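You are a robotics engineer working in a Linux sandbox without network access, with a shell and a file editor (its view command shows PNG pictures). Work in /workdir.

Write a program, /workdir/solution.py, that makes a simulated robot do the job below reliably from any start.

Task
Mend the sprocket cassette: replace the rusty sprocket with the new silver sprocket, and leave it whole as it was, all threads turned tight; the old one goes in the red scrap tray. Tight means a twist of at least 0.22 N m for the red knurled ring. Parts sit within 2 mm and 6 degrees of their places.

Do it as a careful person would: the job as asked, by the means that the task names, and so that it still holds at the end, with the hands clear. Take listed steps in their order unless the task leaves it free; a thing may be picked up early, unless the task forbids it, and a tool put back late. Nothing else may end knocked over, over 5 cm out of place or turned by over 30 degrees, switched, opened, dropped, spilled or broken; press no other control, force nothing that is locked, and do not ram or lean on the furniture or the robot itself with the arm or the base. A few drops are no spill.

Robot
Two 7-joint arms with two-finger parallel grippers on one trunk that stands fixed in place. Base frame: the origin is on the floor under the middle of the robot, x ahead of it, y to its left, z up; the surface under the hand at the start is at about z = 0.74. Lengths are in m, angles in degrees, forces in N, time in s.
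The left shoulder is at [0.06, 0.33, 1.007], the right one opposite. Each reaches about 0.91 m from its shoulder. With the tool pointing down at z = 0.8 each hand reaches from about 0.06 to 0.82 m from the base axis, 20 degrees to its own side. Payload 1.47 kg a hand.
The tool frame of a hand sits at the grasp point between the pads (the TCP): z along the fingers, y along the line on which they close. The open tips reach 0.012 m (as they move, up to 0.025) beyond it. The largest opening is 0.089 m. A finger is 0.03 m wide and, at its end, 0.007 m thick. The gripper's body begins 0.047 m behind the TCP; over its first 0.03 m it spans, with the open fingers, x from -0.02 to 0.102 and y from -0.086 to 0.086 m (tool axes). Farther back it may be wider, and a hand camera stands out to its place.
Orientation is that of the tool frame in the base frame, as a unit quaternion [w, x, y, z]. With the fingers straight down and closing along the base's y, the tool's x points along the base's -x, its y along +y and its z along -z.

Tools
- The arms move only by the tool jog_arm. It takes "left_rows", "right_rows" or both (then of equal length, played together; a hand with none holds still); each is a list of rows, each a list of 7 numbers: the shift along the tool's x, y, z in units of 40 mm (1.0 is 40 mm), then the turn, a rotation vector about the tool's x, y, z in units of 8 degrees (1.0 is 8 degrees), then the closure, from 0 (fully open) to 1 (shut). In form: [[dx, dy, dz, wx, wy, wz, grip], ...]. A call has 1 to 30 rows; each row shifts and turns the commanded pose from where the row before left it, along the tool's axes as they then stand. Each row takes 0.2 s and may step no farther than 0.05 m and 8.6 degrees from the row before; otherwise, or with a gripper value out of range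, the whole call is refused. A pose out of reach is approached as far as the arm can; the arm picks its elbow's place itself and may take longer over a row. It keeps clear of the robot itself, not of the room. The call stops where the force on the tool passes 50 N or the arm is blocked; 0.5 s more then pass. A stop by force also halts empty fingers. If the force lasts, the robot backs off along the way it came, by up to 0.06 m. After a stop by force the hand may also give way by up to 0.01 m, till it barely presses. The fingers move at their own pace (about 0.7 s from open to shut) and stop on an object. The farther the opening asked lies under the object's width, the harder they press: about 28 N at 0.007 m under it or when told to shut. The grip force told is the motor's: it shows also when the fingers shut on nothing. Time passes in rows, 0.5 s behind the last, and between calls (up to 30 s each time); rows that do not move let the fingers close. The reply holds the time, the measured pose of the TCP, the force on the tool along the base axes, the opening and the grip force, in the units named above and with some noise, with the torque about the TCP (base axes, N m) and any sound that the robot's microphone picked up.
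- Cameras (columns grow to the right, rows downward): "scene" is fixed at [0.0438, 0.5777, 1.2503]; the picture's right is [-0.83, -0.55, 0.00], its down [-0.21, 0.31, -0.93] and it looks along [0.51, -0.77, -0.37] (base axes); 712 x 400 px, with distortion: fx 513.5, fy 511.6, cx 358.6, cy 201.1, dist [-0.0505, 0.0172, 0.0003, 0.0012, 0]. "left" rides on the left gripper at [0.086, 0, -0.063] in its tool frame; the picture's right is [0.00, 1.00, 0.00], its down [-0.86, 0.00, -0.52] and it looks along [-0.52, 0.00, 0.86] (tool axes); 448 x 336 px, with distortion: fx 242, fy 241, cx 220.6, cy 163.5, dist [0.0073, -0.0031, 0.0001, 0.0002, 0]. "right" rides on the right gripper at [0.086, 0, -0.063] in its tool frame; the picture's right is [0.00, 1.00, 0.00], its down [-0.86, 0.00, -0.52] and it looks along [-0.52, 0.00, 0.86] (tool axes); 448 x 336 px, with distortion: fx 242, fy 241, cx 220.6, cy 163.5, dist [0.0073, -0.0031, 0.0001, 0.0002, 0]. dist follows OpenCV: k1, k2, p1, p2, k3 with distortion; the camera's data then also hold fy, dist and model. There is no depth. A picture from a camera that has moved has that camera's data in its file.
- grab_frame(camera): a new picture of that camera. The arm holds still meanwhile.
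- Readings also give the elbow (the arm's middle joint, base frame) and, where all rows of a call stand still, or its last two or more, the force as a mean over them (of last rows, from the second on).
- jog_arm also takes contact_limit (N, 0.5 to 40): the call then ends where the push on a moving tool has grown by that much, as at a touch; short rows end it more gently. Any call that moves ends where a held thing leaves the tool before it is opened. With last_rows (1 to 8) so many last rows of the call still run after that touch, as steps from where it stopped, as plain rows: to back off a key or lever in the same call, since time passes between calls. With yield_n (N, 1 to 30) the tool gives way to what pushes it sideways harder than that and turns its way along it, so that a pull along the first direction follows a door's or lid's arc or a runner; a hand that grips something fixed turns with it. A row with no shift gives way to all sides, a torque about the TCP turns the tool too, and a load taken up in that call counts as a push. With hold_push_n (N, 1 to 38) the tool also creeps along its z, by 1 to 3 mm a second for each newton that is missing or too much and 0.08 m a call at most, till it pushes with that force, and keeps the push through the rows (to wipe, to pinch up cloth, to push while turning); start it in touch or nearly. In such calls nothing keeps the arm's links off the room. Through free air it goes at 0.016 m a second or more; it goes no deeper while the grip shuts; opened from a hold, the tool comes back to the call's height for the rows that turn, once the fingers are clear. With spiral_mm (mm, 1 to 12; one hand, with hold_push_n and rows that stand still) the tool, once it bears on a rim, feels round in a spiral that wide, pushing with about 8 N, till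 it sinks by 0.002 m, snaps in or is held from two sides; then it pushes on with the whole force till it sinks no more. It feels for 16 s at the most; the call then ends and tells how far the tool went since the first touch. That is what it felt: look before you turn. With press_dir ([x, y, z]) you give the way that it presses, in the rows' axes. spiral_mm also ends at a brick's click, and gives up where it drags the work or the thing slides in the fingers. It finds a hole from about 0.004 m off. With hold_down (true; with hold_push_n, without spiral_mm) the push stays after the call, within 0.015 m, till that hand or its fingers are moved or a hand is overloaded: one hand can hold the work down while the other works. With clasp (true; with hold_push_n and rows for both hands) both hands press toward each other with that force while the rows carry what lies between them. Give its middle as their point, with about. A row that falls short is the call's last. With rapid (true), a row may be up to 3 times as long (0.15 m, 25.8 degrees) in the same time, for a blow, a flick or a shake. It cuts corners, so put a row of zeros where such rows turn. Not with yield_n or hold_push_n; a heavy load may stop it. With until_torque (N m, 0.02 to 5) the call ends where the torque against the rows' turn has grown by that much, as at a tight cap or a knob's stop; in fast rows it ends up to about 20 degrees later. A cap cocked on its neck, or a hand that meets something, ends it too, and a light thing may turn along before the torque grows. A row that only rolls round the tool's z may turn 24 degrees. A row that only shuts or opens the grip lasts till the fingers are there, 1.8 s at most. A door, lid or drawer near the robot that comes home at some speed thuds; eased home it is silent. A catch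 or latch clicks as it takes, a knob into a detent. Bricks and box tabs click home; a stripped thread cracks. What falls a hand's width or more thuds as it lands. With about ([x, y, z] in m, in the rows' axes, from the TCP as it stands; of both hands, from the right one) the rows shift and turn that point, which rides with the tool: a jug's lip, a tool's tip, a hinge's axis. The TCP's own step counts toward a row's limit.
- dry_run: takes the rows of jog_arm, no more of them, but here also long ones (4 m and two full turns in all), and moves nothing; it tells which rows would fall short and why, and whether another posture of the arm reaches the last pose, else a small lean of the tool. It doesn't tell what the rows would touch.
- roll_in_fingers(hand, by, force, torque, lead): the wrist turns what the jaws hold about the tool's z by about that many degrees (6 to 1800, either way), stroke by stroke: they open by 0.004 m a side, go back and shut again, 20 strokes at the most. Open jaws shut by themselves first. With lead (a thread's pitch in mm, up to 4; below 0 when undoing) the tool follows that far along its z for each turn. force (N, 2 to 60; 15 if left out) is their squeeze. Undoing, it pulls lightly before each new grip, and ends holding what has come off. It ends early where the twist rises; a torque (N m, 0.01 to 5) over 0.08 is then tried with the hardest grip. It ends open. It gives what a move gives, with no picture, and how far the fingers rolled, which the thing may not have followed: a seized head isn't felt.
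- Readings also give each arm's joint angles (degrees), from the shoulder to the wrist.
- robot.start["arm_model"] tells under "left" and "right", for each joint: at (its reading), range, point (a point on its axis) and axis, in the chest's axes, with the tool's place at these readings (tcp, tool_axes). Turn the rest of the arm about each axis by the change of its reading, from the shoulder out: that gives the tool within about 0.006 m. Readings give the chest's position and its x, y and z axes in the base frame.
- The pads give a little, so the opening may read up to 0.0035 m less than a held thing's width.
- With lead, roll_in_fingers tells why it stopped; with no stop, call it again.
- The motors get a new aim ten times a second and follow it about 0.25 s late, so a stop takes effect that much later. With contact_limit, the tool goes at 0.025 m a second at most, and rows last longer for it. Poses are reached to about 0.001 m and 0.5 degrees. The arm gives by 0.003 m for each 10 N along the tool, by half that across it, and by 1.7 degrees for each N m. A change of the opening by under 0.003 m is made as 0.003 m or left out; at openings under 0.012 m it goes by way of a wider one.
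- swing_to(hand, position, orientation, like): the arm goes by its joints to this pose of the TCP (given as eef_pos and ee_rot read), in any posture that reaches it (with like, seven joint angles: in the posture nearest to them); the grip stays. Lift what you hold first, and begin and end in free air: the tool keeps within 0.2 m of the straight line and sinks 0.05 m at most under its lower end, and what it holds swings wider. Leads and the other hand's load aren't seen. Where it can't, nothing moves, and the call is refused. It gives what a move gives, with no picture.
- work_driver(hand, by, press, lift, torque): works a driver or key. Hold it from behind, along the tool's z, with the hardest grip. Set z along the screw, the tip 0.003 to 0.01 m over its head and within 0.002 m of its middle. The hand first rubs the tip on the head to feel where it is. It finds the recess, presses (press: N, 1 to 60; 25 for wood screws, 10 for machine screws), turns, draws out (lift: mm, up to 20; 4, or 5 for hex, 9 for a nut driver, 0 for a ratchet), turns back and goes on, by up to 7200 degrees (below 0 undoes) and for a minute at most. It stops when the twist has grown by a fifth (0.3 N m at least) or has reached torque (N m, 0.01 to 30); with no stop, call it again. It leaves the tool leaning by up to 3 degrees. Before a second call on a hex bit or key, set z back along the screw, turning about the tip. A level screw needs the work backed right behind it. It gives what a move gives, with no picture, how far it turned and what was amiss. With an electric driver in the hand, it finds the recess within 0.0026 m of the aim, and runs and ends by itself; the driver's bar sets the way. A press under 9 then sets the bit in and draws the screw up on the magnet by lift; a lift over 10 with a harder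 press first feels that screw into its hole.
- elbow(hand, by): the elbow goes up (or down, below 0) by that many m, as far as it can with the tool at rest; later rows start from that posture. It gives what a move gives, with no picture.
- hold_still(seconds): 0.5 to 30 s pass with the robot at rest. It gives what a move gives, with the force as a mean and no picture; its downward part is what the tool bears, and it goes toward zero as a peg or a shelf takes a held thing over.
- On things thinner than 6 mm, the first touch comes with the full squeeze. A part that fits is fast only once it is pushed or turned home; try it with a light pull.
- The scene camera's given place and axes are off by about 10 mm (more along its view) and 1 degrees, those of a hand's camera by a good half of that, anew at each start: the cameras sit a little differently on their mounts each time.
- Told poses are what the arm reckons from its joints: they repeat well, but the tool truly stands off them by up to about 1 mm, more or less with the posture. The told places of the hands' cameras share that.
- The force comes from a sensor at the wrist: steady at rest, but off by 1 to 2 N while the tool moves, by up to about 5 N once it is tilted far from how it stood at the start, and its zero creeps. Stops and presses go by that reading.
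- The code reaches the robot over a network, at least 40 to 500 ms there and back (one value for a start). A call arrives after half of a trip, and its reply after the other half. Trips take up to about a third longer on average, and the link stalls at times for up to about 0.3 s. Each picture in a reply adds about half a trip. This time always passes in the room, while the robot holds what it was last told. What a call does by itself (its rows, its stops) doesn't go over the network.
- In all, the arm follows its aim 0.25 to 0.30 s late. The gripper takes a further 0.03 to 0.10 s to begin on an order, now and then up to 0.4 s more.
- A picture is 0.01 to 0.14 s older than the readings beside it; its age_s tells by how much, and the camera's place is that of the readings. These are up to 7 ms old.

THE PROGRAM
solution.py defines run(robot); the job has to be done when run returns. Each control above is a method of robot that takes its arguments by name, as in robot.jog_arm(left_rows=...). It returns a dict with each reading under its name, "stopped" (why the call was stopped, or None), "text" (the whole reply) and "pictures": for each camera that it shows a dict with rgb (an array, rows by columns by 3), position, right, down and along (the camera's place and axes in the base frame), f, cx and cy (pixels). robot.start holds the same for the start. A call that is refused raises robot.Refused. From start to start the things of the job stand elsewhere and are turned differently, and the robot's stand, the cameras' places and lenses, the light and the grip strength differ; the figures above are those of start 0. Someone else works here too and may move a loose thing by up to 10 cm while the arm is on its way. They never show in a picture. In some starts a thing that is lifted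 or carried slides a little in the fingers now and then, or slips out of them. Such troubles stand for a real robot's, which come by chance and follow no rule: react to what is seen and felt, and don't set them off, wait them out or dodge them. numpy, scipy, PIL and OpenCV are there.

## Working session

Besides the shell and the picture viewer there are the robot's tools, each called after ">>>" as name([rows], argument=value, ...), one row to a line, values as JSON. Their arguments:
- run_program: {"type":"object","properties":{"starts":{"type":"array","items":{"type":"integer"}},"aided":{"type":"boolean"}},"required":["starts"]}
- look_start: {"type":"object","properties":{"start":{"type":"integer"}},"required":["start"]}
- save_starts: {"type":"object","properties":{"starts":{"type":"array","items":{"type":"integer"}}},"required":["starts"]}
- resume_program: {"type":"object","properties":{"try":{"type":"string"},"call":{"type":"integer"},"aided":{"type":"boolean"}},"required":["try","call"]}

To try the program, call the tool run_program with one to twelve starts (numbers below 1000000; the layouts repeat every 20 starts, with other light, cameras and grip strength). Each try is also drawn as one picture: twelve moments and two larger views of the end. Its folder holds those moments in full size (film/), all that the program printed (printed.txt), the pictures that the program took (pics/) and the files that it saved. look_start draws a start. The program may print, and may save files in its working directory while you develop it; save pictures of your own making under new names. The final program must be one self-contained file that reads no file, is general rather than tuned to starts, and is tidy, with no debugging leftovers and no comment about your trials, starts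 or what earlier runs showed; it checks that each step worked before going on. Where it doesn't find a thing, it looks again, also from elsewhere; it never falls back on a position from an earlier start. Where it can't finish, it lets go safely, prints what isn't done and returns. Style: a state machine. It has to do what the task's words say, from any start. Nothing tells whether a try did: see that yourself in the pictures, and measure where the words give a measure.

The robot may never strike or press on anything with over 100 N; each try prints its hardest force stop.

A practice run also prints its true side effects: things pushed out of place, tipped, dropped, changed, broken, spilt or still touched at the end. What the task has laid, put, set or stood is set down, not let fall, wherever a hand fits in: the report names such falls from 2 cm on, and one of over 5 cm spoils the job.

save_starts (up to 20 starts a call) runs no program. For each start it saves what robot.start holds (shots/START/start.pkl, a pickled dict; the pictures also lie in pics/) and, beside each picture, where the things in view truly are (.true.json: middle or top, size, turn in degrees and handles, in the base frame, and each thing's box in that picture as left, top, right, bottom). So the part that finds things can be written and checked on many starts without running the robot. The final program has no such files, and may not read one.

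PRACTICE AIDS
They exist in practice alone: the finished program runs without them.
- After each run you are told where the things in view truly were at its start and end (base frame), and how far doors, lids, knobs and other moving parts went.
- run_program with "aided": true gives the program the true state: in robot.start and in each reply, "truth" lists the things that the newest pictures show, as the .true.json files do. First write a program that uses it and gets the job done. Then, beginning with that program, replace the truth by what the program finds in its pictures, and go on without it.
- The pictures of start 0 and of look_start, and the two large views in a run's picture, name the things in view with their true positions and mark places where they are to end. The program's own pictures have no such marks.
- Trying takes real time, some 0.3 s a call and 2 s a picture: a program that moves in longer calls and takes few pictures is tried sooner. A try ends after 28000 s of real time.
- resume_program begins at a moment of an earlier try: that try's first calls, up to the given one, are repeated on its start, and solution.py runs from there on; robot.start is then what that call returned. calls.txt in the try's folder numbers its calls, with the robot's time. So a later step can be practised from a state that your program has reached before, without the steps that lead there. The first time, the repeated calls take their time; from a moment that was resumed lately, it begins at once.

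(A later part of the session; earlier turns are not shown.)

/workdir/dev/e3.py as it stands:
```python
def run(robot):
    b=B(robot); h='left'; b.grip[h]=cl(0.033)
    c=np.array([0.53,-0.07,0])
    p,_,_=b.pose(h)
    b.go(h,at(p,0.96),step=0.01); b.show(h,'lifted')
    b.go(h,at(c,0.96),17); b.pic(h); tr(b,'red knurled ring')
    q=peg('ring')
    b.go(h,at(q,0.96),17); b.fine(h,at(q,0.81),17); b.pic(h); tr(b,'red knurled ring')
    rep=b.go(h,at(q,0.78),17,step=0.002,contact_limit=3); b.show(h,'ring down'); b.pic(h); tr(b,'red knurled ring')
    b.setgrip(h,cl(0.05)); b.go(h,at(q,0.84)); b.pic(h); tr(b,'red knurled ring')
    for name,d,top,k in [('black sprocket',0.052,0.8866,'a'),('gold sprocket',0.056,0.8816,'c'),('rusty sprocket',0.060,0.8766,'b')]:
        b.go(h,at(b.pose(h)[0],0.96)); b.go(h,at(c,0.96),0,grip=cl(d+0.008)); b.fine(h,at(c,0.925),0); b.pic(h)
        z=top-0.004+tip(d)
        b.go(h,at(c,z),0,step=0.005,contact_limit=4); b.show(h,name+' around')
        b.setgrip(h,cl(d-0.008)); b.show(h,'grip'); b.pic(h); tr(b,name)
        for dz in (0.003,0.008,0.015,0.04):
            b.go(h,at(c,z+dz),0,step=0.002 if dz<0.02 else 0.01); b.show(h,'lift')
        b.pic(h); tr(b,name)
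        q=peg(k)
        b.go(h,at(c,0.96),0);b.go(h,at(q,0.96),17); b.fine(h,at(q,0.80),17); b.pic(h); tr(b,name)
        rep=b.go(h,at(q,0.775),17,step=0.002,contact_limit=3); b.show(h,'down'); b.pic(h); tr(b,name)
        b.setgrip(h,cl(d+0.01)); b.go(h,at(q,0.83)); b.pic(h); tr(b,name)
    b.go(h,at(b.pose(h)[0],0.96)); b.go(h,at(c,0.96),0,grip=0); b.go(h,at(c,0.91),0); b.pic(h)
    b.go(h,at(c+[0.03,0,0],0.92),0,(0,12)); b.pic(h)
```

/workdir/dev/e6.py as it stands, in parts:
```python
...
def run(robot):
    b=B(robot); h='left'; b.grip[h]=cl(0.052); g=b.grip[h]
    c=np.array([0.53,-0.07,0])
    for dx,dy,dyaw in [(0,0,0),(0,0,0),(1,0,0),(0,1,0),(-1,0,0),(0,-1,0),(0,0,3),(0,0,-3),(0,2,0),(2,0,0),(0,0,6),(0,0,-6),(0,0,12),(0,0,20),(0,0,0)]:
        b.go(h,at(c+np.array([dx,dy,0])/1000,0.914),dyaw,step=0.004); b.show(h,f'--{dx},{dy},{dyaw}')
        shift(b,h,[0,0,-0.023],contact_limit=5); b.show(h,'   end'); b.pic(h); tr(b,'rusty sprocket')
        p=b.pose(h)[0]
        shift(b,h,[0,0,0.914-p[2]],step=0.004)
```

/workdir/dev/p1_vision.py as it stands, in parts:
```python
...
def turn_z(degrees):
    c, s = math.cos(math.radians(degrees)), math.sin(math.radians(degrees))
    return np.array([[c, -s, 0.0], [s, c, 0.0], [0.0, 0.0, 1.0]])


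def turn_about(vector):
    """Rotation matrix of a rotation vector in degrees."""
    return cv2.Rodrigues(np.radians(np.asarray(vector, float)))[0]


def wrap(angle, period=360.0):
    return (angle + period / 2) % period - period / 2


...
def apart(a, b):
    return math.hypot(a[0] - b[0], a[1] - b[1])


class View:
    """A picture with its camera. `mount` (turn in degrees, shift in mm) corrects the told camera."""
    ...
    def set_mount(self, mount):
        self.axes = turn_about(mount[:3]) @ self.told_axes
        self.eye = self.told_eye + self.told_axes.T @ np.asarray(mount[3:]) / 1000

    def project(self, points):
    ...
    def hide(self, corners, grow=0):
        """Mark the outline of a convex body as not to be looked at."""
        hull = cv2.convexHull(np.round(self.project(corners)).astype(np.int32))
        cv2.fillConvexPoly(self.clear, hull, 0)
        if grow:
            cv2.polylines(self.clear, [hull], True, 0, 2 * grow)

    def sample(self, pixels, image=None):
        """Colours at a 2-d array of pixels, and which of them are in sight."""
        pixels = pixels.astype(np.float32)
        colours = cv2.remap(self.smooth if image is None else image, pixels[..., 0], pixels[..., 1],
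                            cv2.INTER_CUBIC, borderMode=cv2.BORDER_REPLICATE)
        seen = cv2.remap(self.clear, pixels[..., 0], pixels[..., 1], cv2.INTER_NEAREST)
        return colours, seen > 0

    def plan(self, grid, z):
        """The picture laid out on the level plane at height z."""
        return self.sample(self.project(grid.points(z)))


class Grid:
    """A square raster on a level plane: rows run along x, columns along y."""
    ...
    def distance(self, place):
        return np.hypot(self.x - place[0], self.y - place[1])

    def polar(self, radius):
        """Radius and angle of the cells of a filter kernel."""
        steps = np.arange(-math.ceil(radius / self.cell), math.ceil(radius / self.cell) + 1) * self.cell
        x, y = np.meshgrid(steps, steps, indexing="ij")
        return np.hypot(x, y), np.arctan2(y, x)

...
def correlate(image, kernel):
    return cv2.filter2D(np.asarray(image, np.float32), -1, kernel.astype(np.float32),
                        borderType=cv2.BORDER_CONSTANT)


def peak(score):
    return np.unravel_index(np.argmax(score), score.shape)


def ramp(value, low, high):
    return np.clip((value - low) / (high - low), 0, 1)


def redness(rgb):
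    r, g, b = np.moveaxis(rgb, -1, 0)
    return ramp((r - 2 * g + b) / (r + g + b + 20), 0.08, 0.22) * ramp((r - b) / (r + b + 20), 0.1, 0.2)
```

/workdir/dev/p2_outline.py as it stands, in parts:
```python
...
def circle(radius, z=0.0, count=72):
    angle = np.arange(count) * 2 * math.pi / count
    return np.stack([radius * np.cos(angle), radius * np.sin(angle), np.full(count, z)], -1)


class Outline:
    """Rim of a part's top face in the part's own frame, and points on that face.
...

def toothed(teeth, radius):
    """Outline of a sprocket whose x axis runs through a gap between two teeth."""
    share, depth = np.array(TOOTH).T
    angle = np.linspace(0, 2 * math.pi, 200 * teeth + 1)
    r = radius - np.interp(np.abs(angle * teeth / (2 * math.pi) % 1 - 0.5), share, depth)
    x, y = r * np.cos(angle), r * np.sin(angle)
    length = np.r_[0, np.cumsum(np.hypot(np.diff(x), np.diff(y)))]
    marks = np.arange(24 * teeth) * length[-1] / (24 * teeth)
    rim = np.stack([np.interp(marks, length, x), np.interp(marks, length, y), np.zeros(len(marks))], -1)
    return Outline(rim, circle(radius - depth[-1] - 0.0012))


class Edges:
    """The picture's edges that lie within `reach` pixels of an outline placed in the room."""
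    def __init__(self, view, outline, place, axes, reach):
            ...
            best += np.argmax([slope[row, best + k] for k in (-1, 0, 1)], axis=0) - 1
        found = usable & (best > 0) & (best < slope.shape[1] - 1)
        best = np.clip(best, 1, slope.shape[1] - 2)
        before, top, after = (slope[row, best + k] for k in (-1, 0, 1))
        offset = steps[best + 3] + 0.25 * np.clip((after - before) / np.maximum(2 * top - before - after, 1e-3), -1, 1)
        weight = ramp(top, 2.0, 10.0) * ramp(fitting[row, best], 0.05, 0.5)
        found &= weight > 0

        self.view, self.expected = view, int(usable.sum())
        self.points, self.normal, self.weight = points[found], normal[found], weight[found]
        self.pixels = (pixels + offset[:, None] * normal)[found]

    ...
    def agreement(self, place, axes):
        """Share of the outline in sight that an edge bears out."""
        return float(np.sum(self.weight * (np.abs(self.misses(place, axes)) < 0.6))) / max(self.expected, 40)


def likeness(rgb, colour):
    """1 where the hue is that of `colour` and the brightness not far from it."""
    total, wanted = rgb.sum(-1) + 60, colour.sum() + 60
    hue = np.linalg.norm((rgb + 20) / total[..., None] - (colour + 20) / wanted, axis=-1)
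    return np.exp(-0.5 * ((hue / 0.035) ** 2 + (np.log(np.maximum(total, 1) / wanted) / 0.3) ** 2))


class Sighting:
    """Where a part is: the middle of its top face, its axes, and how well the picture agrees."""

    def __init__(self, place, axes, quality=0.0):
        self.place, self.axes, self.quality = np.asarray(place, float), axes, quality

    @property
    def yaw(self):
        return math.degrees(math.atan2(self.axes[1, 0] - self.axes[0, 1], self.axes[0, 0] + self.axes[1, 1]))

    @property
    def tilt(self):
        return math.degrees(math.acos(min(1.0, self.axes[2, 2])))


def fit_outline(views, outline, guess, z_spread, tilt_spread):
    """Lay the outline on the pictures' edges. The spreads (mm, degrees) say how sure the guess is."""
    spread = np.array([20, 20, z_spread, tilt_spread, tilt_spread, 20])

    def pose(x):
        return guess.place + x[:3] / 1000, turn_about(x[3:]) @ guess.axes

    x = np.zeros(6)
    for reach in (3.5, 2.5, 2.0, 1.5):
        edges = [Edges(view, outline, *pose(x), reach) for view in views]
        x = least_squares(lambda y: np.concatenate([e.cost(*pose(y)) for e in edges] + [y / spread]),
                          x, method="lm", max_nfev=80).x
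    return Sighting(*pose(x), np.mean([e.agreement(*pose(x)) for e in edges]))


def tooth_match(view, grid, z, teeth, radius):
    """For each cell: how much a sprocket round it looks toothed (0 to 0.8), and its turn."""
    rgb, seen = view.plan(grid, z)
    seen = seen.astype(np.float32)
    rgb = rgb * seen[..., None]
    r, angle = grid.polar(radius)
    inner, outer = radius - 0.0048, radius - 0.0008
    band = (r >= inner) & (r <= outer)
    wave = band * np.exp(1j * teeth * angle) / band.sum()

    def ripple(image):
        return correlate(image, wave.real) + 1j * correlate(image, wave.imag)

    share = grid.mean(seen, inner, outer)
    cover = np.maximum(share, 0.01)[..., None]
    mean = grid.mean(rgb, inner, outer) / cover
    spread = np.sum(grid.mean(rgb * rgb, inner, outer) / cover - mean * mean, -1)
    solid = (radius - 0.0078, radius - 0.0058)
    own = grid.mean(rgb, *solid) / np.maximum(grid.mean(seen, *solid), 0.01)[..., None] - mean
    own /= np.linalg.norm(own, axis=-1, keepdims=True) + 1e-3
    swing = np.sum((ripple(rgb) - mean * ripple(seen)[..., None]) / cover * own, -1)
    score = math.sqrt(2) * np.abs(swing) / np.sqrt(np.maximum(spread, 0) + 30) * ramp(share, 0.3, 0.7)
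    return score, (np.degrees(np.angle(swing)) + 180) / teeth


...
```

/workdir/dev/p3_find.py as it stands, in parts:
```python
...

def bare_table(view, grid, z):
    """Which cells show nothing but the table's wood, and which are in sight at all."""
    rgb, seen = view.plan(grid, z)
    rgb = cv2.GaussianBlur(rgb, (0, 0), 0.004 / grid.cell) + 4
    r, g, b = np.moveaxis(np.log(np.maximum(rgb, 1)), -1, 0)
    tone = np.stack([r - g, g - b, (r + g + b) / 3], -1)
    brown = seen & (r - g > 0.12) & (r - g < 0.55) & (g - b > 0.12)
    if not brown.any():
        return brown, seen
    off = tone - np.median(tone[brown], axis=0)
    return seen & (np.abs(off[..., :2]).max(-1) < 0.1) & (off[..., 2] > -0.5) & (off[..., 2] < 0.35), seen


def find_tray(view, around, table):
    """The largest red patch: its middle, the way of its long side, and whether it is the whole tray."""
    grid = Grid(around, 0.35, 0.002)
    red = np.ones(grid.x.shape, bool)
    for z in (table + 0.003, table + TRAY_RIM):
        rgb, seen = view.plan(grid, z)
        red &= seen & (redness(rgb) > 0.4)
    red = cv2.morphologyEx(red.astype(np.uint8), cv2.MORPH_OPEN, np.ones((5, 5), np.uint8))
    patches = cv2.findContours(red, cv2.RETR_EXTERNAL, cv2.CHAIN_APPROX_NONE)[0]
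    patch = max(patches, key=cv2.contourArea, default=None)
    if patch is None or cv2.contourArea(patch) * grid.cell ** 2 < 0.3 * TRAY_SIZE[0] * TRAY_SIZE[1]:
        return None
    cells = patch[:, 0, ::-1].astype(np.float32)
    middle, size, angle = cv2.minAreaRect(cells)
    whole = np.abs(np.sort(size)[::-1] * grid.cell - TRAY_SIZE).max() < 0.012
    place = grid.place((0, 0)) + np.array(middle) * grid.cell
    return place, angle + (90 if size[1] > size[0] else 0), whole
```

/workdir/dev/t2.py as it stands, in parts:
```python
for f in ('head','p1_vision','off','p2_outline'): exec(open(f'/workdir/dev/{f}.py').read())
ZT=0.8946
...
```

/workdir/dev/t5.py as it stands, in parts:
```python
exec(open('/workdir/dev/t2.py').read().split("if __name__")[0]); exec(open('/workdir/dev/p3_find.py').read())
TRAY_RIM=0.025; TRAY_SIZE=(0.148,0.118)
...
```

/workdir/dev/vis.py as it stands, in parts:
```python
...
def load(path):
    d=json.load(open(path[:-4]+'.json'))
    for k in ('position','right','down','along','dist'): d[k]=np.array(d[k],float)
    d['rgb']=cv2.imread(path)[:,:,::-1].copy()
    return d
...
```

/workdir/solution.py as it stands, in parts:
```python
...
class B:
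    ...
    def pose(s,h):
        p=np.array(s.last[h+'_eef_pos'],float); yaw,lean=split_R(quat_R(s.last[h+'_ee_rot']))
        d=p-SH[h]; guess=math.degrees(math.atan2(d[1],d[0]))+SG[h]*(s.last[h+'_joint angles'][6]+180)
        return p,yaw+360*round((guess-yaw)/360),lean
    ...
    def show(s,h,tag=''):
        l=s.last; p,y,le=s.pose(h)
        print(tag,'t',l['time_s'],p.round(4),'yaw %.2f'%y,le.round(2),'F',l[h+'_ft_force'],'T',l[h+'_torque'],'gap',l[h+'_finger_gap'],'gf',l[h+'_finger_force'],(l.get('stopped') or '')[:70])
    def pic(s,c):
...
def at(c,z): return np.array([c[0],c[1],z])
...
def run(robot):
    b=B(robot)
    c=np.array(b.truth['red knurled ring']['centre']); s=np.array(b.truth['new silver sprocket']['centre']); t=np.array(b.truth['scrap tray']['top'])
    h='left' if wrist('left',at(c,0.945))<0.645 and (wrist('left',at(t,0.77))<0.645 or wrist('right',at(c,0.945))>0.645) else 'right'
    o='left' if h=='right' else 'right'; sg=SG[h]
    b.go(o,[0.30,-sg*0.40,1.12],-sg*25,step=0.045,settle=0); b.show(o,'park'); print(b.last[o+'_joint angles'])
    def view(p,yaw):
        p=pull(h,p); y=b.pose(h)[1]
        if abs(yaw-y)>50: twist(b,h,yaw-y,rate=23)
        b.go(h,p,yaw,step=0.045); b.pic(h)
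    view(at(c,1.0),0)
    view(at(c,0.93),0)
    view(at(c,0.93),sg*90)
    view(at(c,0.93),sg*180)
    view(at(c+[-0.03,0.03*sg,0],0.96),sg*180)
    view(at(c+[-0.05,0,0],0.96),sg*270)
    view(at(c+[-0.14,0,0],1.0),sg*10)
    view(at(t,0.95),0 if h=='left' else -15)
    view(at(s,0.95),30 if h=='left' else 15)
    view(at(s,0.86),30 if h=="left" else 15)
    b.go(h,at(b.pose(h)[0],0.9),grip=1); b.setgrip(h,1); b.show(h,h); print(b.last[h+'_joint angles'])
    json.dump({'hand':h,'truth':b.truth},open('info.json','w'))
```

```bash
cd /workdir/dev; cat > head.py <<'E'
"""Mend a sprocket cassette: swap the rusty sprocket for the silver one and screw the ring tight.

One arm works at the hub. It lays the ring and the two small sprockets on bare table, scraps the
rusty one and builds the stack up again. The other arm helps where something lies out of reach.
Lengths are in m and angles in degrees unless said otherwise.
"""
import math
from collections import Counter

import cv2
import numpy as np
from scipy.optimize import least_squares
from scipy.spatial.transform import Rotation

# The robot
TABLE_Z = 0.74
WIDE_OPEN = 0.0889
WRIST_REACH = 0.645
WRIST_ROLL = 135.0          # how far the last joint is used to either side

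# The cassette. Heights count from the top of the tight ring.
TABLE = -0.1546
PEG_TOP = TABLE + 0.029     # top of a sprocket that lies on a peg of the board
BOARD = TABLE + 0.012
HUB_RIM = -0.008
RING_FREE = 0.0064          # top of the ring where it rests on the start of its thread
OVER_AXLE = 0.046           # TCP height at which a held part passes over the axle
PITCH = 0.00106
SPLINES = 9
TIGHT = 0.22                # N m

# Half a tooth, from its middle: share of the pitch, depth under the tip.
NEW_TOOTH = ((0, 0), (0.115, 0), (0.145, 0.0007), (0.235, 0.0035), (0.315, 0.00465), (0.4, 0.0052), (0.5, 0.0055))
WORN_TOOTH = ((0, 0), (0.05, 0), (0.11, 0.0013), (0.19, 0.0033), (0.29, 0.0046), (0.4, 0.0052), (0.5, 0.0055))

TRAY_SIZE = (0.148, 0.118)
TRAY_FLOOR, TRAY_RIM = 0.004, 0.025


class Trouble(Exception):
    """A step did not work."""


class Lost(Trouble):
    """A held part has left the fingers."""

E
python3 - <<'E'
import re
s=open('p2_outline.py').read()
s=s.replace("def toothed(teeth, radius):","def toothed(teeth, radius, tooth):").replace("np.array(TOOTH).T","np.array(tooth).T")
s=s.replace("""    hue = np.linalg.norm((rgb + 20) / total[..., None] - (colour + 20) / wanted, axis=-1)
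    return np.exp(-0.5 * ((hue / 0.035) ** 2 + (np.log(np.maximum(total, 1) / wanted) / 0.3) ** 2))""",
"""    tint = (colour + 20) / wanted
    hue = np.linalg.norm((rgb + 20) / total[..., None] - tint, axis=-1)
    hue /= 0.035 + 0.2 * np.linalg.norm(tint - 1 / 3)
    return np.exp(-0.5 * (hue ** 2 + (np.log(np.maximum(total, 1) / wanted) / 0.35) ** 2))""")
s=s[:s.index("def tooth_match")]
s=s.replace('''    @property
    def yaw(self):''','''    def carried(self, place, axes):
        """This pose, given in a frame that stands at `place` with `axes`, in the room."""
        return Sighting(place + axes @ self.place, axes @ self.axes, self.quality)

    def within(self, place, axes):
        """The reverse of `carried`."""
        return Sighting(axes.T @ (self.place - place), axes.T @ self.axes, self.quality)

    @property
    def yaw(self):''')
open('p2_outline.py','w').write(s.rstrip()+"\n\n")
s=open('p3_find.py').read()
a=s.index("    r, g, b = np.moveaxis(np.log"); b=s.index("def find_tray")
s=s[:a]+'''    r, g, b = np.moveaxis(np.log(np.maximum(rgb, 1)), -1, 0)
    tone = np.stack([r - g, r - 2 * g + b, (r + g + b) / 3], -1)
    brown = seen & (r - g > 0.12) & (r - g < 0.45) & (g - b > 0.12)
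    if wood is None:
        wood = np.median(tone[brown], axis=0) if brown.any() else np.zeros(3)
    off = tone - wood
    return seen & (np.abs(off[..., :2]).max(-1) < 0.055) & (np.abs(off[..., 2]) < 0.5), seen, wood


'''+s[b:]
s=s.replace('def bare_table(view, grid, z):\n    """Which cells show nothing but the table\'s wood, and which are in sight at all."""','def bare_table(view, grid, z, wood=None):\n    """Which cells show nothing but the table\'s wood, which are in sight at all, and the wood\'s tone."""')
open('p3_find.py','w').write(s+"\n")
E
cat > p2b_parts.py <<'E'

# ---------------------------------------------------------------- the parts

class Part:
    """A flat round part. `seat` is the height of its top in the cassette, `bite` how deep it is gripped."""

    def __init__(self, name, radius, seat, height, bite, touch_gap, outline):
        self.name, self.radius, self.seat, self.height = name, radius, seat, height
        self.bite, self.touch_gap, self.outline = bite, touch_gap, outline
        self.width = 2 * radius - 0.0004
        self.seen = None            # where it was last seen lying loose
        self.home_yaw = None        # how it was turned in the cassette

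    def find(self, view, around, within, heights, guess=None, z_spread=2.0, tilt_spread=3.0):
        """The best sighting near `around` with its top at one of the heights, or None."""
        guesses = [guess] if guess else []
        grid = Grid(around, within + self.radius + 0.01, 0.001)
        for z in heights:
            score, yaw = self.match(view, grid, z)
            score[grid.distance(around) > within] = 0
            for _ in range(3):
                best = peak(score)
                if score[best] < 0.2:
                    break
                guesses.append(Sighting(at(grid.place(best), z), turn_z(yaw[best])))
                score[grid.distance(grid.place(best)) < 0.004] = 0
        found = None
        for guess in guesses:
            seen = fit_outline([view], self.outline, guess, z_spread, tilt_spread)
            if seen.quality > (found.quality if found else 0.35) and self.coloured(view, seen):
                found = seen
                if found.quality > 0.7:
                    break
        return found

    def coloured(self, view, seen):
        face, _ = view.sample(view.project(self.outline.face @ seen.axes.T + seen.place)[None])
        return colour_name(np.median(face[0], axis=0)) == self.colour


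def colour_name(rgb):
    r, g, b = rgb / (rgb.sum() + 30)
    if r - b < 0.085:
        return "grey"
    return "red" if r - g > 0.21 else "gold" if g - b > r - g + 0.03 else "brown"


class Ring(Part):
    colour = "red"

    def __init__(self):
        outline = Outline(circle(0.0199, count=120), circle(0.016), wall=0.008)
        super().__init__("red ring", 0.0199, 0.0, 0.0124, 0.008, 0.026, outline)

    def match(self, view, grid, z):
        """For each cell: how much the red round it has the ring's shape, and a turn of no meaning."""
        rgb, seen = view.plan(grid, z - 0.003)
        red = redness(rgb) * seen
        score = grid.mean(red, 0.013, 0.0195) - grid.mean(red, 0.0215, 0.028) - 0.2 * grid.mean(red, 0.0, 0.008)
        return score, np.zeros_like(score)

    def orient(self, view, seen, expected=None):
        return seen


class Sprocket(Part):
    def __init__(self, name, colour, teeth, radius, seat, tooth=NEW_TOOTH):
        super().__init__(name, radius, seat, 0.005, 0.004, 0.042, toothed(teeth, radius, tooth))
        self.colour, self.teeth = colour, teeth

    def match(self, view, grid, z):
        """For each cell: how much the band round it looks like the teeth, and how they are turned."""
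        rgb, seen = view.plan(grid, z - 0.0007)
        seen = seen.astype(np.float32)
        rgb = rgb * seen[..., None]
        r, angle = grid.polar(self.radius)
        inner, outer = self.radius - 0.0048, self.radius - 0.0008
        band = (r >= inner) & (r <= outer)
        wave = band * np.exp(1j * self.teeth * angle) / band.sum()

        def ripple(image):
            return correlate(image, wave.real) + 1j * correlate(image, wave.imag)

        share = grid.mean(seen, inner, outer)
        cover = np.maximum(share, 0.01)[..., None]
        mean = grid.mean(rgb, inner, outer) / cover
        spread = np.sum(grid.mean(rgb * rgb, inner, outer) / cover - mean * mean, -1)
        solid = (self.radius - 0.0078, self.radius - 0.0058)
        own = grid.mean(rgb, *solid) / np.maximum(grid.mean(seen, *solid), 0.01)[..., None] - mean
        own /= np.linalg.norm(own, axis=-1, keepdims=True) + 1e-3
        swing = np.sum((ripple(rgb) - mean * ripple(seen)[..., None]) / cover * own, -1)
        score = math.sqrt(2) * np.abs(swing) / np.sqrt(np.maximum(spread, 0) + 30) * ramp(share, 0.3, 0.7)
        return score, (np.degrees(np.angle(swing)) + 180) / self.teeth

    def orient(self, view, seen, expected=None):
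        """Turn the sighting on by whole teeth till its x axis runs through a notch of the bore.

        The teeth tell the turn finely but only up to their pitch; the notches tell which tooth it is.
        """
        def colours(*radii):
            points = np.stack([circle(r, count=360) for r in radii])
            return view.sample(view.project(points @ seen.axes.T + seen.place))[0]

        hollow = np.linalg.norm(colours(0.0168, 0.0172, 0.0176) - colours(0.0192), axis=2).mean(0)
        usual = cv2.GaussianBlur(np.tile(hollow, 3)[None], (0, 0), 25)[0, 360:720]
        notches = np.mean((hollow - usual) / (usual + 8) * np.exp(1j * SPLINES * np.radians(np.arange(360))))
        turns = np.arange(self.teeth) * 360 / self.teeth
        cost = (wrap(turns - np.degrees(np.angle(notches)) / SPLINES, 360 / SPLINES) * abs(notches) / 0.2) ** 2
        if expected is not None:
            cost += np.minimum((wrap(seen.yaw + turns - expected) / 5) ** 2, 4)
        log("   notch", self.name, abs(notches), wrap(turns[np.argmin(cost)] - np.degrees(np.angle(notches)) / SPLINES, 40), "yaw", wrap(seen.yaw + turns[np.argmin(cost)]), "expected", expected)  #DBG
        return Sighting(seen.place, seen.axes @ turn_z(turns[np.argmin(cost)]), seen.quality)


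def calibrate(views, stack, guess):
    """Find how the camera truly sits on the hand, from views of parts that lie on one upright axis.

    `stack` lists (part, height of its top). Returns the mount, the axis' place and each part's turn.
    """
    spread = np.array([0.6, 0.6, 0.6, 5, 5, 7, 50, 50] + [20] * len(stack))
    first, z = stack[0]
    grid, marks = Grid(guess, 0.065, 0.0005), {}
    for view in views:
        view.set_mount(np.zeros(6))
        score = np.where(grid.distance(guess) < 0.03, first.match(view, grid, z)[0], 0)
        if score.max() > 0.3:
            marks[view] = view.project(at(grid.place(peak(score)), z))
    if len(marks) < 4:
        raise Trouble(f"the {first.name} is not in enough pictures")

    def axis(x):
        for view in marks:
            view.set_mount(x[:6])
        return guess[:2] + x[6:8] / 1000

    def rough(x):
        middle = at(axis(x), z)
        return np.concatenate([(view.project(middle) - mark) / 1.5 for view, mark in marks.items()] + [x / spread])

    x = least_squares(rough, np.zeros(len(spread)), loss="soft_l1").x
    grid, yaws = Grid(axis(x), 0.06, 0.001), []
    middle = peak(-grid.distance(axis(x)))
    for part, height in stack:
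        teeth = getattr(part, "teeth", 1)
        matches = [part.match(view, grid, height) for view in marks]
        yaws.append(np.degrees(np.angle(sum(score[middle] * np.exp(1j * teeth * np.radians(yaw[middle]))
                                            for score, yaw in matches))) / teeth)

    def poses(x):
        place = axis(x)
        return [(at(place, height), turn_z(yaw)) for (_, height), yaw in zip(stack, yaws + x[8:])]

    def fine(x):
        return np.concatenate([e.cost(*pose) for row, pose in zip(edges, poses(x)) for e in row] + [x / spread])

    for reach in (3.5, 3.0, 2.5, 2.0, 1.5):
        edges = [[Edges(view, part.outline, *pose, reach) for view in marks]
                 for (part, _), pose in zip(stack, poses(x))]
        x = least_squares(fine, x, method="lm").x
    log("   calibrated", x, [[e.agreement(*pose) for e in row] for row, pose in zip(edges, poses(x))])  #DBG
    if np.median([e.agreement(*poses(x)[-1]) for e in edges[-1]]) < 0.35:
        raise Trouble(f"the pictures of the {first.name} do not agree")
    return x[:6], axis(x), yaws + x[8:]

E
cat > p4_arm.py <<'E'

# ---------------------------------------------------------------- an arm

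DOWN = np.diag([-1.0, 1.0, -1.0])
UPRIGHT = np.zeros(2)


def tool_axes(yaw, lean=UPRIGHT):
    """The tool pointing down. At yaw 0 it closes along y, with its camera toward the robot."""
    return turn_about([lean[0], lean[1], 0.0]) @ turn_z(yaw) @ DOWN


def yaw_and_lean(axes, near):
    """The reverse of `tool_axes`, with the yaw within half a turn of `near`."""
    hinge = np.cross([0.0, 0.0, -1.0], axes[:, 2])
    sine = np.linalg.norm(hinge)
    lean = hinge / max(sine, 1e-12) * math.degrees(math.atan2(sine, -axes[2, 2]))
    level = turn_about(lean).T @ axes @ DOWN
    return near + wrap(math.degrees(math.atan2(level[1, 0], level[0, 0])) - near), lean[:2]


def fingertips(gap):
    """How far the fingertips reach past the TCP: the fingers swing on 55 mm links."""
    return math.sqrt(0.055 ** 2 - (gap / 2 - 0.009) ** 2) - 0.03


class Arm:
    def __init__(self, robot, side):
        self.robot, self.side = robot, side
        self.sign = 1 if side == "left" else -1
        self.shoulder = np.array([0.06, 0.33 * self.sign, 1.007])
        self.opening = WIDE_OPEN
        self.mount = None           # the camera's error, once it is known
        self.wood = None            # the table's tone in this camera
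        self.load = None            # the held part
        self.grasp = None           # its pose in the tool frame
        self.read(robot.start)

    def read(self, reply):
        def reading(name):
            return np.array(reply[f"{self.side}_{name}"], float)

        self.place = reading("eef_pos")
        self.axes = Rotation.from_quat(np.roll(reading("ee_rot"), -1)).as_matrix()
        self.roll = self.sign * reading("joint angles")[6]
        self.yaw, self.lean = yaw_and_lean(self.axes, self.bearing(self.place) + 180 * self.sign + self.roll)
        self.gap, self.squeeze = float(reading("finger_gap")), float(reading("finger_force"))
        self.force, self.torque = reading("ft_force"), reading("torque")

    # What it can reach

    def bearing(self, place):
        return math.degrees(math.atan2(place[1] - self.shoulder[1], place[0] - self.shoulder[0]))

    def ceiling(self, place):
        """The highest that the TCP gets over a place, pointing down."""
        out = apart(place, self.shoulder) - 0.076
        return self.shoulder[2] - 0.247 + math.sqrt(max(WRIST_REACH ** 2 - out ** 2, 0.0))

    def nearest(self, place):
        """The place, drawn toward the shoulder till it is in reach."""
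        place = np.array(place, float)
        back = at(self.shoulder - place, 0.0) / apart(self.shoulder, place)
        while self.ceiling(place) < place[2]:
            place += 0.001 * back
        return place

    def yaw_range(self, place):
        middle = self.yaw - self.roll + self.bearing(place) - self.bearing(self.place)
        return middle - WRIST_ROLL, middle + WRIST_ROLL

    # Moves

    def jog(self, steps, **limits):
        """Play steps of shift (m) and turn (degrees) in the tool's axes. Tells whether it was stopped."""
        closure = min(1.0, max(0.0, 1 - self.opening / WIDE_OPEN))
        rows = [[*(np.asarray(step, float) / [0.04, 0.04, 0.04, 8, 8, 8]).tolist(), closure] for step in steps]
        for first in range(0, len(rows), 30):
            reply = self.robot.jog_arm(**{f"{self.side}_rows": rows[first:first + 30]}, **limits)
            self.read(reply)
            log_call(self, reply, len(rows), limits)  #DBG
            if self.load and not self.holds(self.load):
                raise Lost(f"the {self.load.name} slipped out of the fingers")
            if reply["stopped"]:
                return True
        return False

    def steps(self, place, yaw, lean=UPRIGHT, stride=0.04):
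        """Steps along a straight line, which dips where it would leave the arm's reach."""
        count = max(1, math.ceil((abs(yaw - self.yaw) + np.linalg.norm(lean - self.lean)) / 8.2))
        while True:
            shares = np.linspace(0, 1, count + 1)
            points = self.place + shares[:, None] * (place - self.place)
            points[1:, 2] = [min(point[2], self.ceiling(point) + 0.002) for point in points[1:]]
            if np.linalg.norm(np.diff(points, axis=0), axis=1).max() <= stride or count > 150:
                break
            count += 1
        axes = [tool_axes(self.yaw + s * (yaw - self.yaw), self.lean + s * (lean - self.lean)) for s in shares]
        return [np.r_[a.T @ (q - p), Rotation.from_matrix(a.T @ b).as_rotvec(degrees=True)]
                for p, q, a, b in zip(points, points[1:], axes, axes[1:])]

    def move(self, place, yaw=None, lean=UPRIGHT, stride=0.04):
        yaw = self.yaw if yaw is None else yaw
        stopped = self.jog(self.steps(place, yaw, lean, stride) + [np.zeros(6)])
        if stopped or apart(self.place, place) > 0.005 or abs(self.yaw - yaw) > 5:
            raise Trouble(f"the {self.side} arm did not get where it was sent")

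    def rise(self, z):
        if min(z, self.ceiling(self.place)) > self.place[2] + 0.002:
            self.move(at(self.place, z))

    def settle(self, place, yaw, lean=UPRIGHT):
        """Land closely on a pose. Small corrections get lost in the joints, so each comes from above."""
        self.move(place, yaw, lean, stride=0.01)
        for _ in range(5):
            if apart(self.place, place) < 0.00035 and abs(self.yaw - yaw) < 0.5:
                break
            down = np.array([0, 0, 0.0025, 0, 0, 0])
            self.jog(self.steps(place + [0, 0, 0.005], yaw, lean) + [np.zeros(6), down, down])

    def feel(self, distance, limit=4.0):
        """Go along the fingers till something is met. Tells whether something was."""
        count = math.ceil(abs(distance) / 0.002)
        return self.jog([[0, 0, distance / count, 0, 0, 0]] * count, contact_limit=limit)

    def twist(self, angle, lift=0.0, stride=23.0, **limits):
        count = max(1, math.ceil(abs(angle) / stride))
        return self.jog([[0, 0, -lift / count, 0, 0, -angle / count]] * count, **limits)

    # The fingers

    def open(self, gap=WIDE_OPEN):
        self.load = None
        if gap != self.opening:
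            self.opening = gap
            self.jog([np.zeros(6)])

    def holds(self, part):
        return abs(self.gap - part.width) < 0.004 and self.squeeze > 8

    def grip(self, part, seen):
        self.open(part.width - 0.012)
        if not self.holds(part):
            self.open(part.width + 0.012)
            raise Trouble(f"the fingers did not get hold of the {part.name}")
        self.load, self.grasp = part, seen.within(self.place, self.axes)

    def held(self):
        """Where the held part is."""
        return self.grasp.carried(self.place, self.axes)

    def touch(self, part, place, yaw=None, slack=0.004):
        """Feel the height of a part's top, expected at `place`, with the fingertips."""
        ahead = fingertips(part.touch_gap)
        self.rise(place[2] + slack + ahead + 0.002)
        self.open(part.touch_gap)
        self.move(place + [0, 0, slack + ahead + 0.002], yaw, stride=0.02)
        self.feel(2 * slack + 0.005)
        log("   touch", part.name, "found-expected", (self.place[2] - fingertips(self.gap) - place[2]) * 1000)  #DBG
        return self.place[2] - fingertips(self.gap)

    def take(self, part, seen):
        """From just over a part, put the fingers round it and grip it."""
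        self.move(at(self.place, self.place[2] + 0.002))
        self.open(part.width + 0.012)
        place = seen.place + [0, 0, fingertips(part.width) - part.bite]
        self.jog(self.steps(place, self.yaw, stride=0.002), contact_limit=5.0)
        if self.place[2] > place[2] + 0.0015:
            raise Trouble(f"the fingers do not get round the {part.name}")
        self.grip(part, seen)

    # The camera

    def look(self, past_load=False):
        reply = self.robot.grab_frame(camera=self.side)
        log_truth(reply)  #DBG
        return self.view(reply["pictures"][self.side], past_load)

    def view(self, picture, past_load=False):
        view = View(picture, self.mount)
        tip = fingertips(self.gap) + 0.0005
        for side in (-1, 1):
            finger = [(x, side * (self.gap / 2 + y), z) for x in (-0.016, 0.016)
                      for y, z in ((-0.0004, tip), (0.009, tip), (-0.0004, -0.03), (0.04, -0.03))]
            view.hide(np.array(finger) @ self.axes.T + self.place, 1 if self.mount is not None else 4)
        if past_load and self.load:
            body = np.vstack([circle(self.load.radius + 0.006, z) for z in (0.002, -self.load.height - 0.004)])
            view.hide(body + self.held().place)
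        return view

    def inspect_load(self):
        """Measure how the held part sits in the fingers. Tells whether it could be seen."""
        part, expected, view = self.load, self.held(), self.look()
        seen = part.find(view, expected.place, 0.012, [expected.place[2]], expected, 1.5, 6.0)
        if seen:
            self.grasp = part.orient(view, seen, expected.yaw).within(self.place, self.axes)
            log("   in hand", part.name, "offset", self.grasp.place * 1000, "moved", (seen.place - expected.place) * 1000, "tilt", seen.axes[:2, 2] * 57.3, "q", seen.quality, "at", seen.place)  #DBG
        else: log("   in hand", part.name, "NOT SEEN")  #DBG
        return seen is not None

E
cat > p5_job.py <<'E'

# ---------------------------------------------------------------- the job

# Small errors to allow for in turn when a part catches on the hub: mm along x and y of the tool, degrees.
NUDGES = ((0, 0, 0), (0, 0, 0), (0, 0, 2.8), (0, 0, -2.8), (0.9, 0, 0), (-0.9, 0, 0), (0, 0.9, 0), (0, -0.9, 0))


class Repair:
    """A state machine: each state does one step, checks it and returns the next state."""

    def __init__(self, robot):
        self.robot = robot
        self.arms = [Arm(robot, "left"), Arm(robot, "right")]
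        self.main = self.arm = None     # the arm that works at the hub; the arm now at work
        self.ring = Ring()
        self.black = Sprocket("black sprocket", "grey", 12, 0.026, -0.008)
        self.gold = Sprocket("gold sprocket", "gold", 13, 0.028, -0.013)
        self.rusty = Sprocket("rusty sprocket", "brown", 14, 0.030, -0.018, WORN_TOOTH)
        self.silver = Sprocket("silver sprocket", "grey", 14, 0.030, -0.018)
        self.largest = Sprocket("largest sprocket", "grey", 24, 0.0502, -0.0373)
        self.stack = [self.rusty, self.gold, self.black, self.ring]
        self.goal = [self.silver, self.gold, self.black, self.ring]
        self.part = None                # the part that the present step is about
        self.hub, self.top = None, TABLE_Z - TABLE
        self.clues = []                 # (teeth, turn) of the sprockets as they sat on the hub
        self.tray = None                # its middle and the way of its long side
        self.floor, self.bare = None, None
        self.scrapped = self.threaded = self.tight = False
        self.setbacks = Counter()

    def run(self):
        state = self.find_cassette
        while state:
            log("STATE", state.__name__, self.part.name if self.part else "")  #DBG
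            try:
                state = state()
            except (Trouble, self.robot.Refused) as trouble:
                print(f"{state.__name__}: {trouble}")
                self.setbacks[state.__name__, self.part] += 1
                if self.setbacks[state.__name__, self.part] > 5 or sum(self.setbacks.values()) > 25:
                    state = self.give_up
                else:
                    state = self.find_fallen if isinstance(trouble, Lost) else self.choose

    def choose(self):
        """Decide from what is where on the next step."""
        if self.hub is None:
            return self.find_cassette
        if self.main.mount is None:
            return self.measure_cassette
        if self.tray is None:
            return self.survey
        wanted = self.goal[len(self.stack)] if self.scrapped and len(self.stack) < len(self.goal) else None
        if self.arm.load:
            self.part = self.arm.load
            if self.part is self.rusty and self.reaches(self.arm, self.tray[0]):
                return self.scrap
            return self.fit if self.part is wanted and self.arm is self.main else self.lay_down
        if self.rusty in self.stack:
            self.part = self.stack[-1]
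            return self.unscrew if self.part is self.ring else self.pull
        if wanted or not self.scrapped:
            self.part = wanted or self.rusty
            return self.fetch
        self.part = self.ring
        return self.screw_down if not self.threaded else self.tighten if not self.tight else self.finish

    # ------------------------------------------------------------ getting about

    @property
    def table(self):
        return self.top + TABLE

    @property
    def high(self):
        return self.top + OVER_AXLE

    def reaches(self, arm, place):
        return arm.ceiling(place) > self.table + 0.13

    def other(self, arm):
        return self.arms[arm is self.arms[0]]

    def use(self, arm):
        """Let this arm work, with the other out of the way."""
        if arm is not self.arm:
            self.stow(self.other(arm))
            self.arm = arm
        return arm

    def stow(self, arm):
        arm.rise(self.high)
        arm.move(np.array([0.30, 0.40 * arm.sign, 1.12]), 40 * arm.sign)

    def travel(self, place, yaw):
        """Go up over the axle's height, across, and down."""
        arm = self.arm
        if apart(arm.place, place) > 0.02 or abs(arm.yaw - yaw) > 10:
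            arm.rise(self.high)
            arm.move(at(place, max(place[2], self.high)), yaw, stride=0.03)
        if abs(arm.place[2] - place[2]) > 0.003 or apart(arm.place, place) > 0.003 or abs(arm.yaw - yaw) > 2:
            arm.move(place, yaw, stride=0.03)

    def in_range(self, place, yaw):
        return float(np.clip(yaw, *self.arm.yaw_range(place)))

    def clearance(self, place, yaw):
        """The room between the cassette and the hand that works down at the table."""
        x, y, _ = tool_axes(yaw).T @ at(self.hub - place[:2], 0.0)
        wrist = math.hypot(x, y) - 0.05
        fingers = math.hypot(max(abs(x) - 0.025, 0), max(abs(y) - 0.088, 0))
        camera = math.hypot(max(-x, x - 0.125, 0), max(abs(y) - 0.035, 0))
        return min(wrist, fingers, camera) - self.largest.radius

    def best_yaw(self, place, dislike=lambda yaw: 0):
        """A yaw for work at the table: clear of the cassette, with the camera on the robot's side."""
        low, high = self.arm.yaw_range(place)

        def cost(yaw):
            return (1000 * max(0, 0.035 - self.clearance(place, yaw)) + 0.03 * abs(wrap(yaw))
                    + max(0, abs(wrap(yaw)) - 95) + 0.01 * abs(yaw - self.arm.yaw) + dislike(yaw))

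        return min(np.arange(low - 10, high + 10, 2.0), key=cost)

    def lookouts(self, first=None):
        """Views of the table from high up, each from another place."""
        places = [] if first is None else [(min(first[0] - 0.06, self.hub[0] - 0.1), first[1])]
        places += [(self.hub[0] - back, self.hub[1] + aside) for back in (0.15, 0.27) for aside in (0, 0.17, -0.17)]
        for x, y in places:
            place = self.arm.nearest((max(x, 0.28), y, self.table + 0.28))
            self.travel(place, self.in_range(place, 0.0))
            yield self.arm.look(past_load=True)

    # ------------------------------------------------------------ finding things

    def find_cassette(self):
        """Look for the red ring over a toothed cone, then make sure of it from above."""
        grid, views = Grid((0.55, 0.0), 0.45, 0.0015), []
        for arm in self.arms:
            if self.setbacks:
                self.use(arm).move(np.array([0.3 + 0.03 * len(views) + 0.04 * sum(self.setbacks.values()) % 0.2,
                                             0.1 * arm.sign, self.table + 0.34]), 20 * arm.sign)
            views.append(arm.look() if self.setbacks else arm.view(self.robot.start["pictures"][arm.side]))
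        score = 0
        for view in views:
            red = cv2.dilate(np.maximum(self.ring.match(view, grid, self.top)[0], 0), np.ones((7, 7)))
            teeth = self.largest.match(view, grid, self.top + self.largest.seat)[0]
            score = score + cv2.dilate(red * (teeth + 0.1), np.ones((11, 11)))
        for _ in range(3):
            guess = grid.place(peak(score))
            score[grid.distance(guess) < 0.05] = 0
            arm = self.use(min(self.arms, key=lambda a: apart(a.shoulder, guess)))
            place = arm.nearest(at(guess - [0.03, 0], self.table + 0.31))
            arm.move(place, self.in_range(place, 0.0))
            view = arm.look()
            ring = self.ring.find(view, guess, 0.04, [self.top], z_spread=8.0)
            cone = ring and self.largest.find(view, ring.place, 0.015, [ring.place[2] + self.largest.seat], z_spread=8.0)
            log("   guess", guess, "ring", ring and (ring.place, ring.quality), "cone", cone and (cone.place, cone.quality))  #DBG
            if cone:
                self.hub, self.main = ring.place[:2], arm
                return self.choose
        raise Trouble("the cassette is not in sight")

    def measure_cassette(self):
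        """Look at the cassette from all round, to place both it and the camera, and feel its height."""
        arm, views = self.use(self.main), []
        arm.open()
        low, high = arm.yaw_range(self.hub)
        yaws = np.linspace(low, high, 4)[::arm.sign]
        for back, z, yaw in [(0.05, 0.09, yaws[0])] + [(0, 0.04, yaw) for yaw in yaws] + [(0.05, 0.065, yaws[3])]:
            if abs(yaw - arm.yaw) > 45:
                arm.twist(yaw - arm.yaw)
            arm.move(arm.nearest(at(self.hub - [back, 0], self.top + z)), yaw)
            views.append(arm.look())

        def stack():
            return [(part, self.top + part.seat) for part in (self.ring, self.largest)]

        _, self.hub, _ = calibrate(views, stack(), self.hub)
        self.travel(at(self.hub, self.high), yaws[3])
        top = arm.touch(self.ring, at(self.hub, self.top), slack=0.008)
        arm.rise(self.high)
        if abs(top - self.top) > 0.0075:
            raise Trouble("the ring is not at the height at which it was seen")
        self.top = top
        arm.mount, self.hub, yaws = calibrate(views, stack(), self.hub)
        self.clues.append((self.largest.teeth, yaws[1]))
        log("   hub", self.hub * 1000, "top", self.top * 1000, "phase", yaws[1])  #DBG
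        return self.choose

    def survey(self):
        """Before anything is taken apart: find the tray, the new sprocket and room to lay things down."""
        self.arm.open()
        tray = None
        for view in self.lookouts():
            self.map_table(view)
            found = find_tray(view, self.hub, self.table)
            if found and (found[2] or not tray):
                tray = found[:2]
            self.silver.seen = self.silver.seen or self.find_loose(self.silver, view, self.hub, 0.4)
            if tray and self.silver.seen and len(self.free_spots([self.main])) >= 3:
                self.tray = tray
                log("   tray", tray, "silver", self.silver.seen.place)  #DBG
                return self.choose
        raise Trouble("the scrap tray, the silver sprocket or room on the table is not in sight")

    def find_loose(self, part, view, around, within):
        heights = [self.table + part.height, self.top + BOARD + part.height, self.top + PEG_TOP]
        if part.seen:
            heights.sort(key=lambda z: abs(z - part.seen.place[2]))
        elif part is self.silver:
            heights.reverse()
        for z in heights:
            seen = part.find(view, around, within, [z])
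            if seen and seen.quality > 0.5:
                return seen
        return None

    def map_table(self, view):
        if self.bare is None:
            self.floor = Grid(self.hub - [0.1, 0], 0.4, 0.004)
            self.bare = np.zeros(self.floor.x.shape, bool)
        bare, _, self.arm.wood = bare_table(view, self.floor, self.table, self.arm.wood)
        self.bare |= bare

    def free_spots(self, arms):
        """Places on bare table, in front of the hub and as near to it as the hand has room for."""
        floor = self.floor
        room = cv2.distanceTransform(self.bare.astype(np.uint8), cv2.DIST_L2, 5) * floor.cell
        usable = (room > 0.05) & (floor.distance(self.hub) > 0.15) & (floor.x > 0.27) & (floor.x < self.hub[0])
        for arm in arms:
            usable &= floor.distance(arm.shoulder) < 0.67
        for part in self.goal + [self.rusty]:
            if part.seen:
                usable &= floor.distance(part.seen.place) > 0.09
        cost, spots = floor.distance(self.hub) + 4 * np.maximum(0.07 - room, 0), []
        while usable.any() and len(spots) < 3:
            spots.append(floor.place(peak(np.where(usable, -cost, -np.inf))))
            usable &= floor.distance(spots[-1]) > 0.09
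        return spots

    def hub_yaw(self):
        """The turn of the splines: of those that the largest sprocket allows, the one that fits the rest."""
        teeth, yaw = self.clues[0]
        return max(yaw + np.arange(teeth) * 360 / teeth,
                   key=lambda turn: sum(math.cos(math.radians(n * (turn - seen))) for n, seen in self.clues))

    # ------------------------------------------------------------ the ring

    def regrip_ring(self, yaw):
        """Let go of the ring, turn the wrist back and grip it again, just over the black sprocket."""
        arm, ring = self.main, self.ring
        arm.open(ring.width + 0.011)
        if abs(yaw - arm.yaw) > 20:
            arm.twist(yaw - arm.yaw)
        arm.move(at(self.hub, self.top - 0.005 + fingertips(ring.width)), yaw, stride=0.004)
        arm.grip(ring, Sighting(at(self.hub, self.top), np.eye(3)))

    def feel_top(self, part, expected, slack=0.004):
        """How far the top of the stack stands over the seat of this part."""
        arm = self.use(self.main)
        arm.open(max(arm.opening, part.width + 0.012) if arm.load else arm.opening)
        if apart(arm.place, self.hub) > 0.003:
            self.travel(at(self.hub, self.high), self.in_range(self.hub, arm.yaw))
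        return arm.touch(part, at(self.hub, self.top + part.seat + expected), slack=slack) - self.top - part.seat

    def unscrew(self):
        arm, ring = self.main, self.ring
        risen = self.feel_top(ring, RING_FREE / 2, slack=0.006)
        arm.move(at(arm.place, arm.place[2] + 0.002))
        for stroke in range(12):
            self.regrip_ring(arm.yaw_range(self.hub)[0])
            if stroke == 0:
                arm.twist(45, stride=5)
            angle = arm.yaw_range(self.hub)[1] - arm.yaw
            arm.twist(angle, PITCH * angle / 360)
            risen += PITCH * 2 * WRIST_ROLL / 360
            if risen > RING_FREE - 0.001:
                arm.grasp = Sighting(at(self.hub, self.top + RING_FREE), np.eye(3)).within(arm.place, arm.axes)
                if not arm.feel(-0.012, limit=6.0):
                    self.stack.remove(ring)
                    arm.rise(self.high + 0.005)
                    arm.inspect_load()
                    return self.choose
        arm.open(ring.width + 0.012)
        raise Trouble("the ring does not come off")

    def screw_down(self):
        """Turn the ring on till it meets the sprockets."""
        arm, ring = self.main, self.ring
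        for _ in range(12):
            self.regrip_ring(arm.yaw_range(self.hub)[1])
            angle = arm.yaw_range(self.hub)[0] - arm.yaw
            if arm.twist(angle, PITCH * angle / 360, until_torque=0.15):
                if self.feel_top(ring, 0.002) < 0.0008:
                    self.threaded = True
                    return self.choose
                arm.move(at(arm.place, arm.place[2] + 0.002))
        arm.open(ring.width + 0.012)
        raise Trouble("the ring does not run down its thread")

    def tighten(self):
        arm, ring = self.main, self.ring
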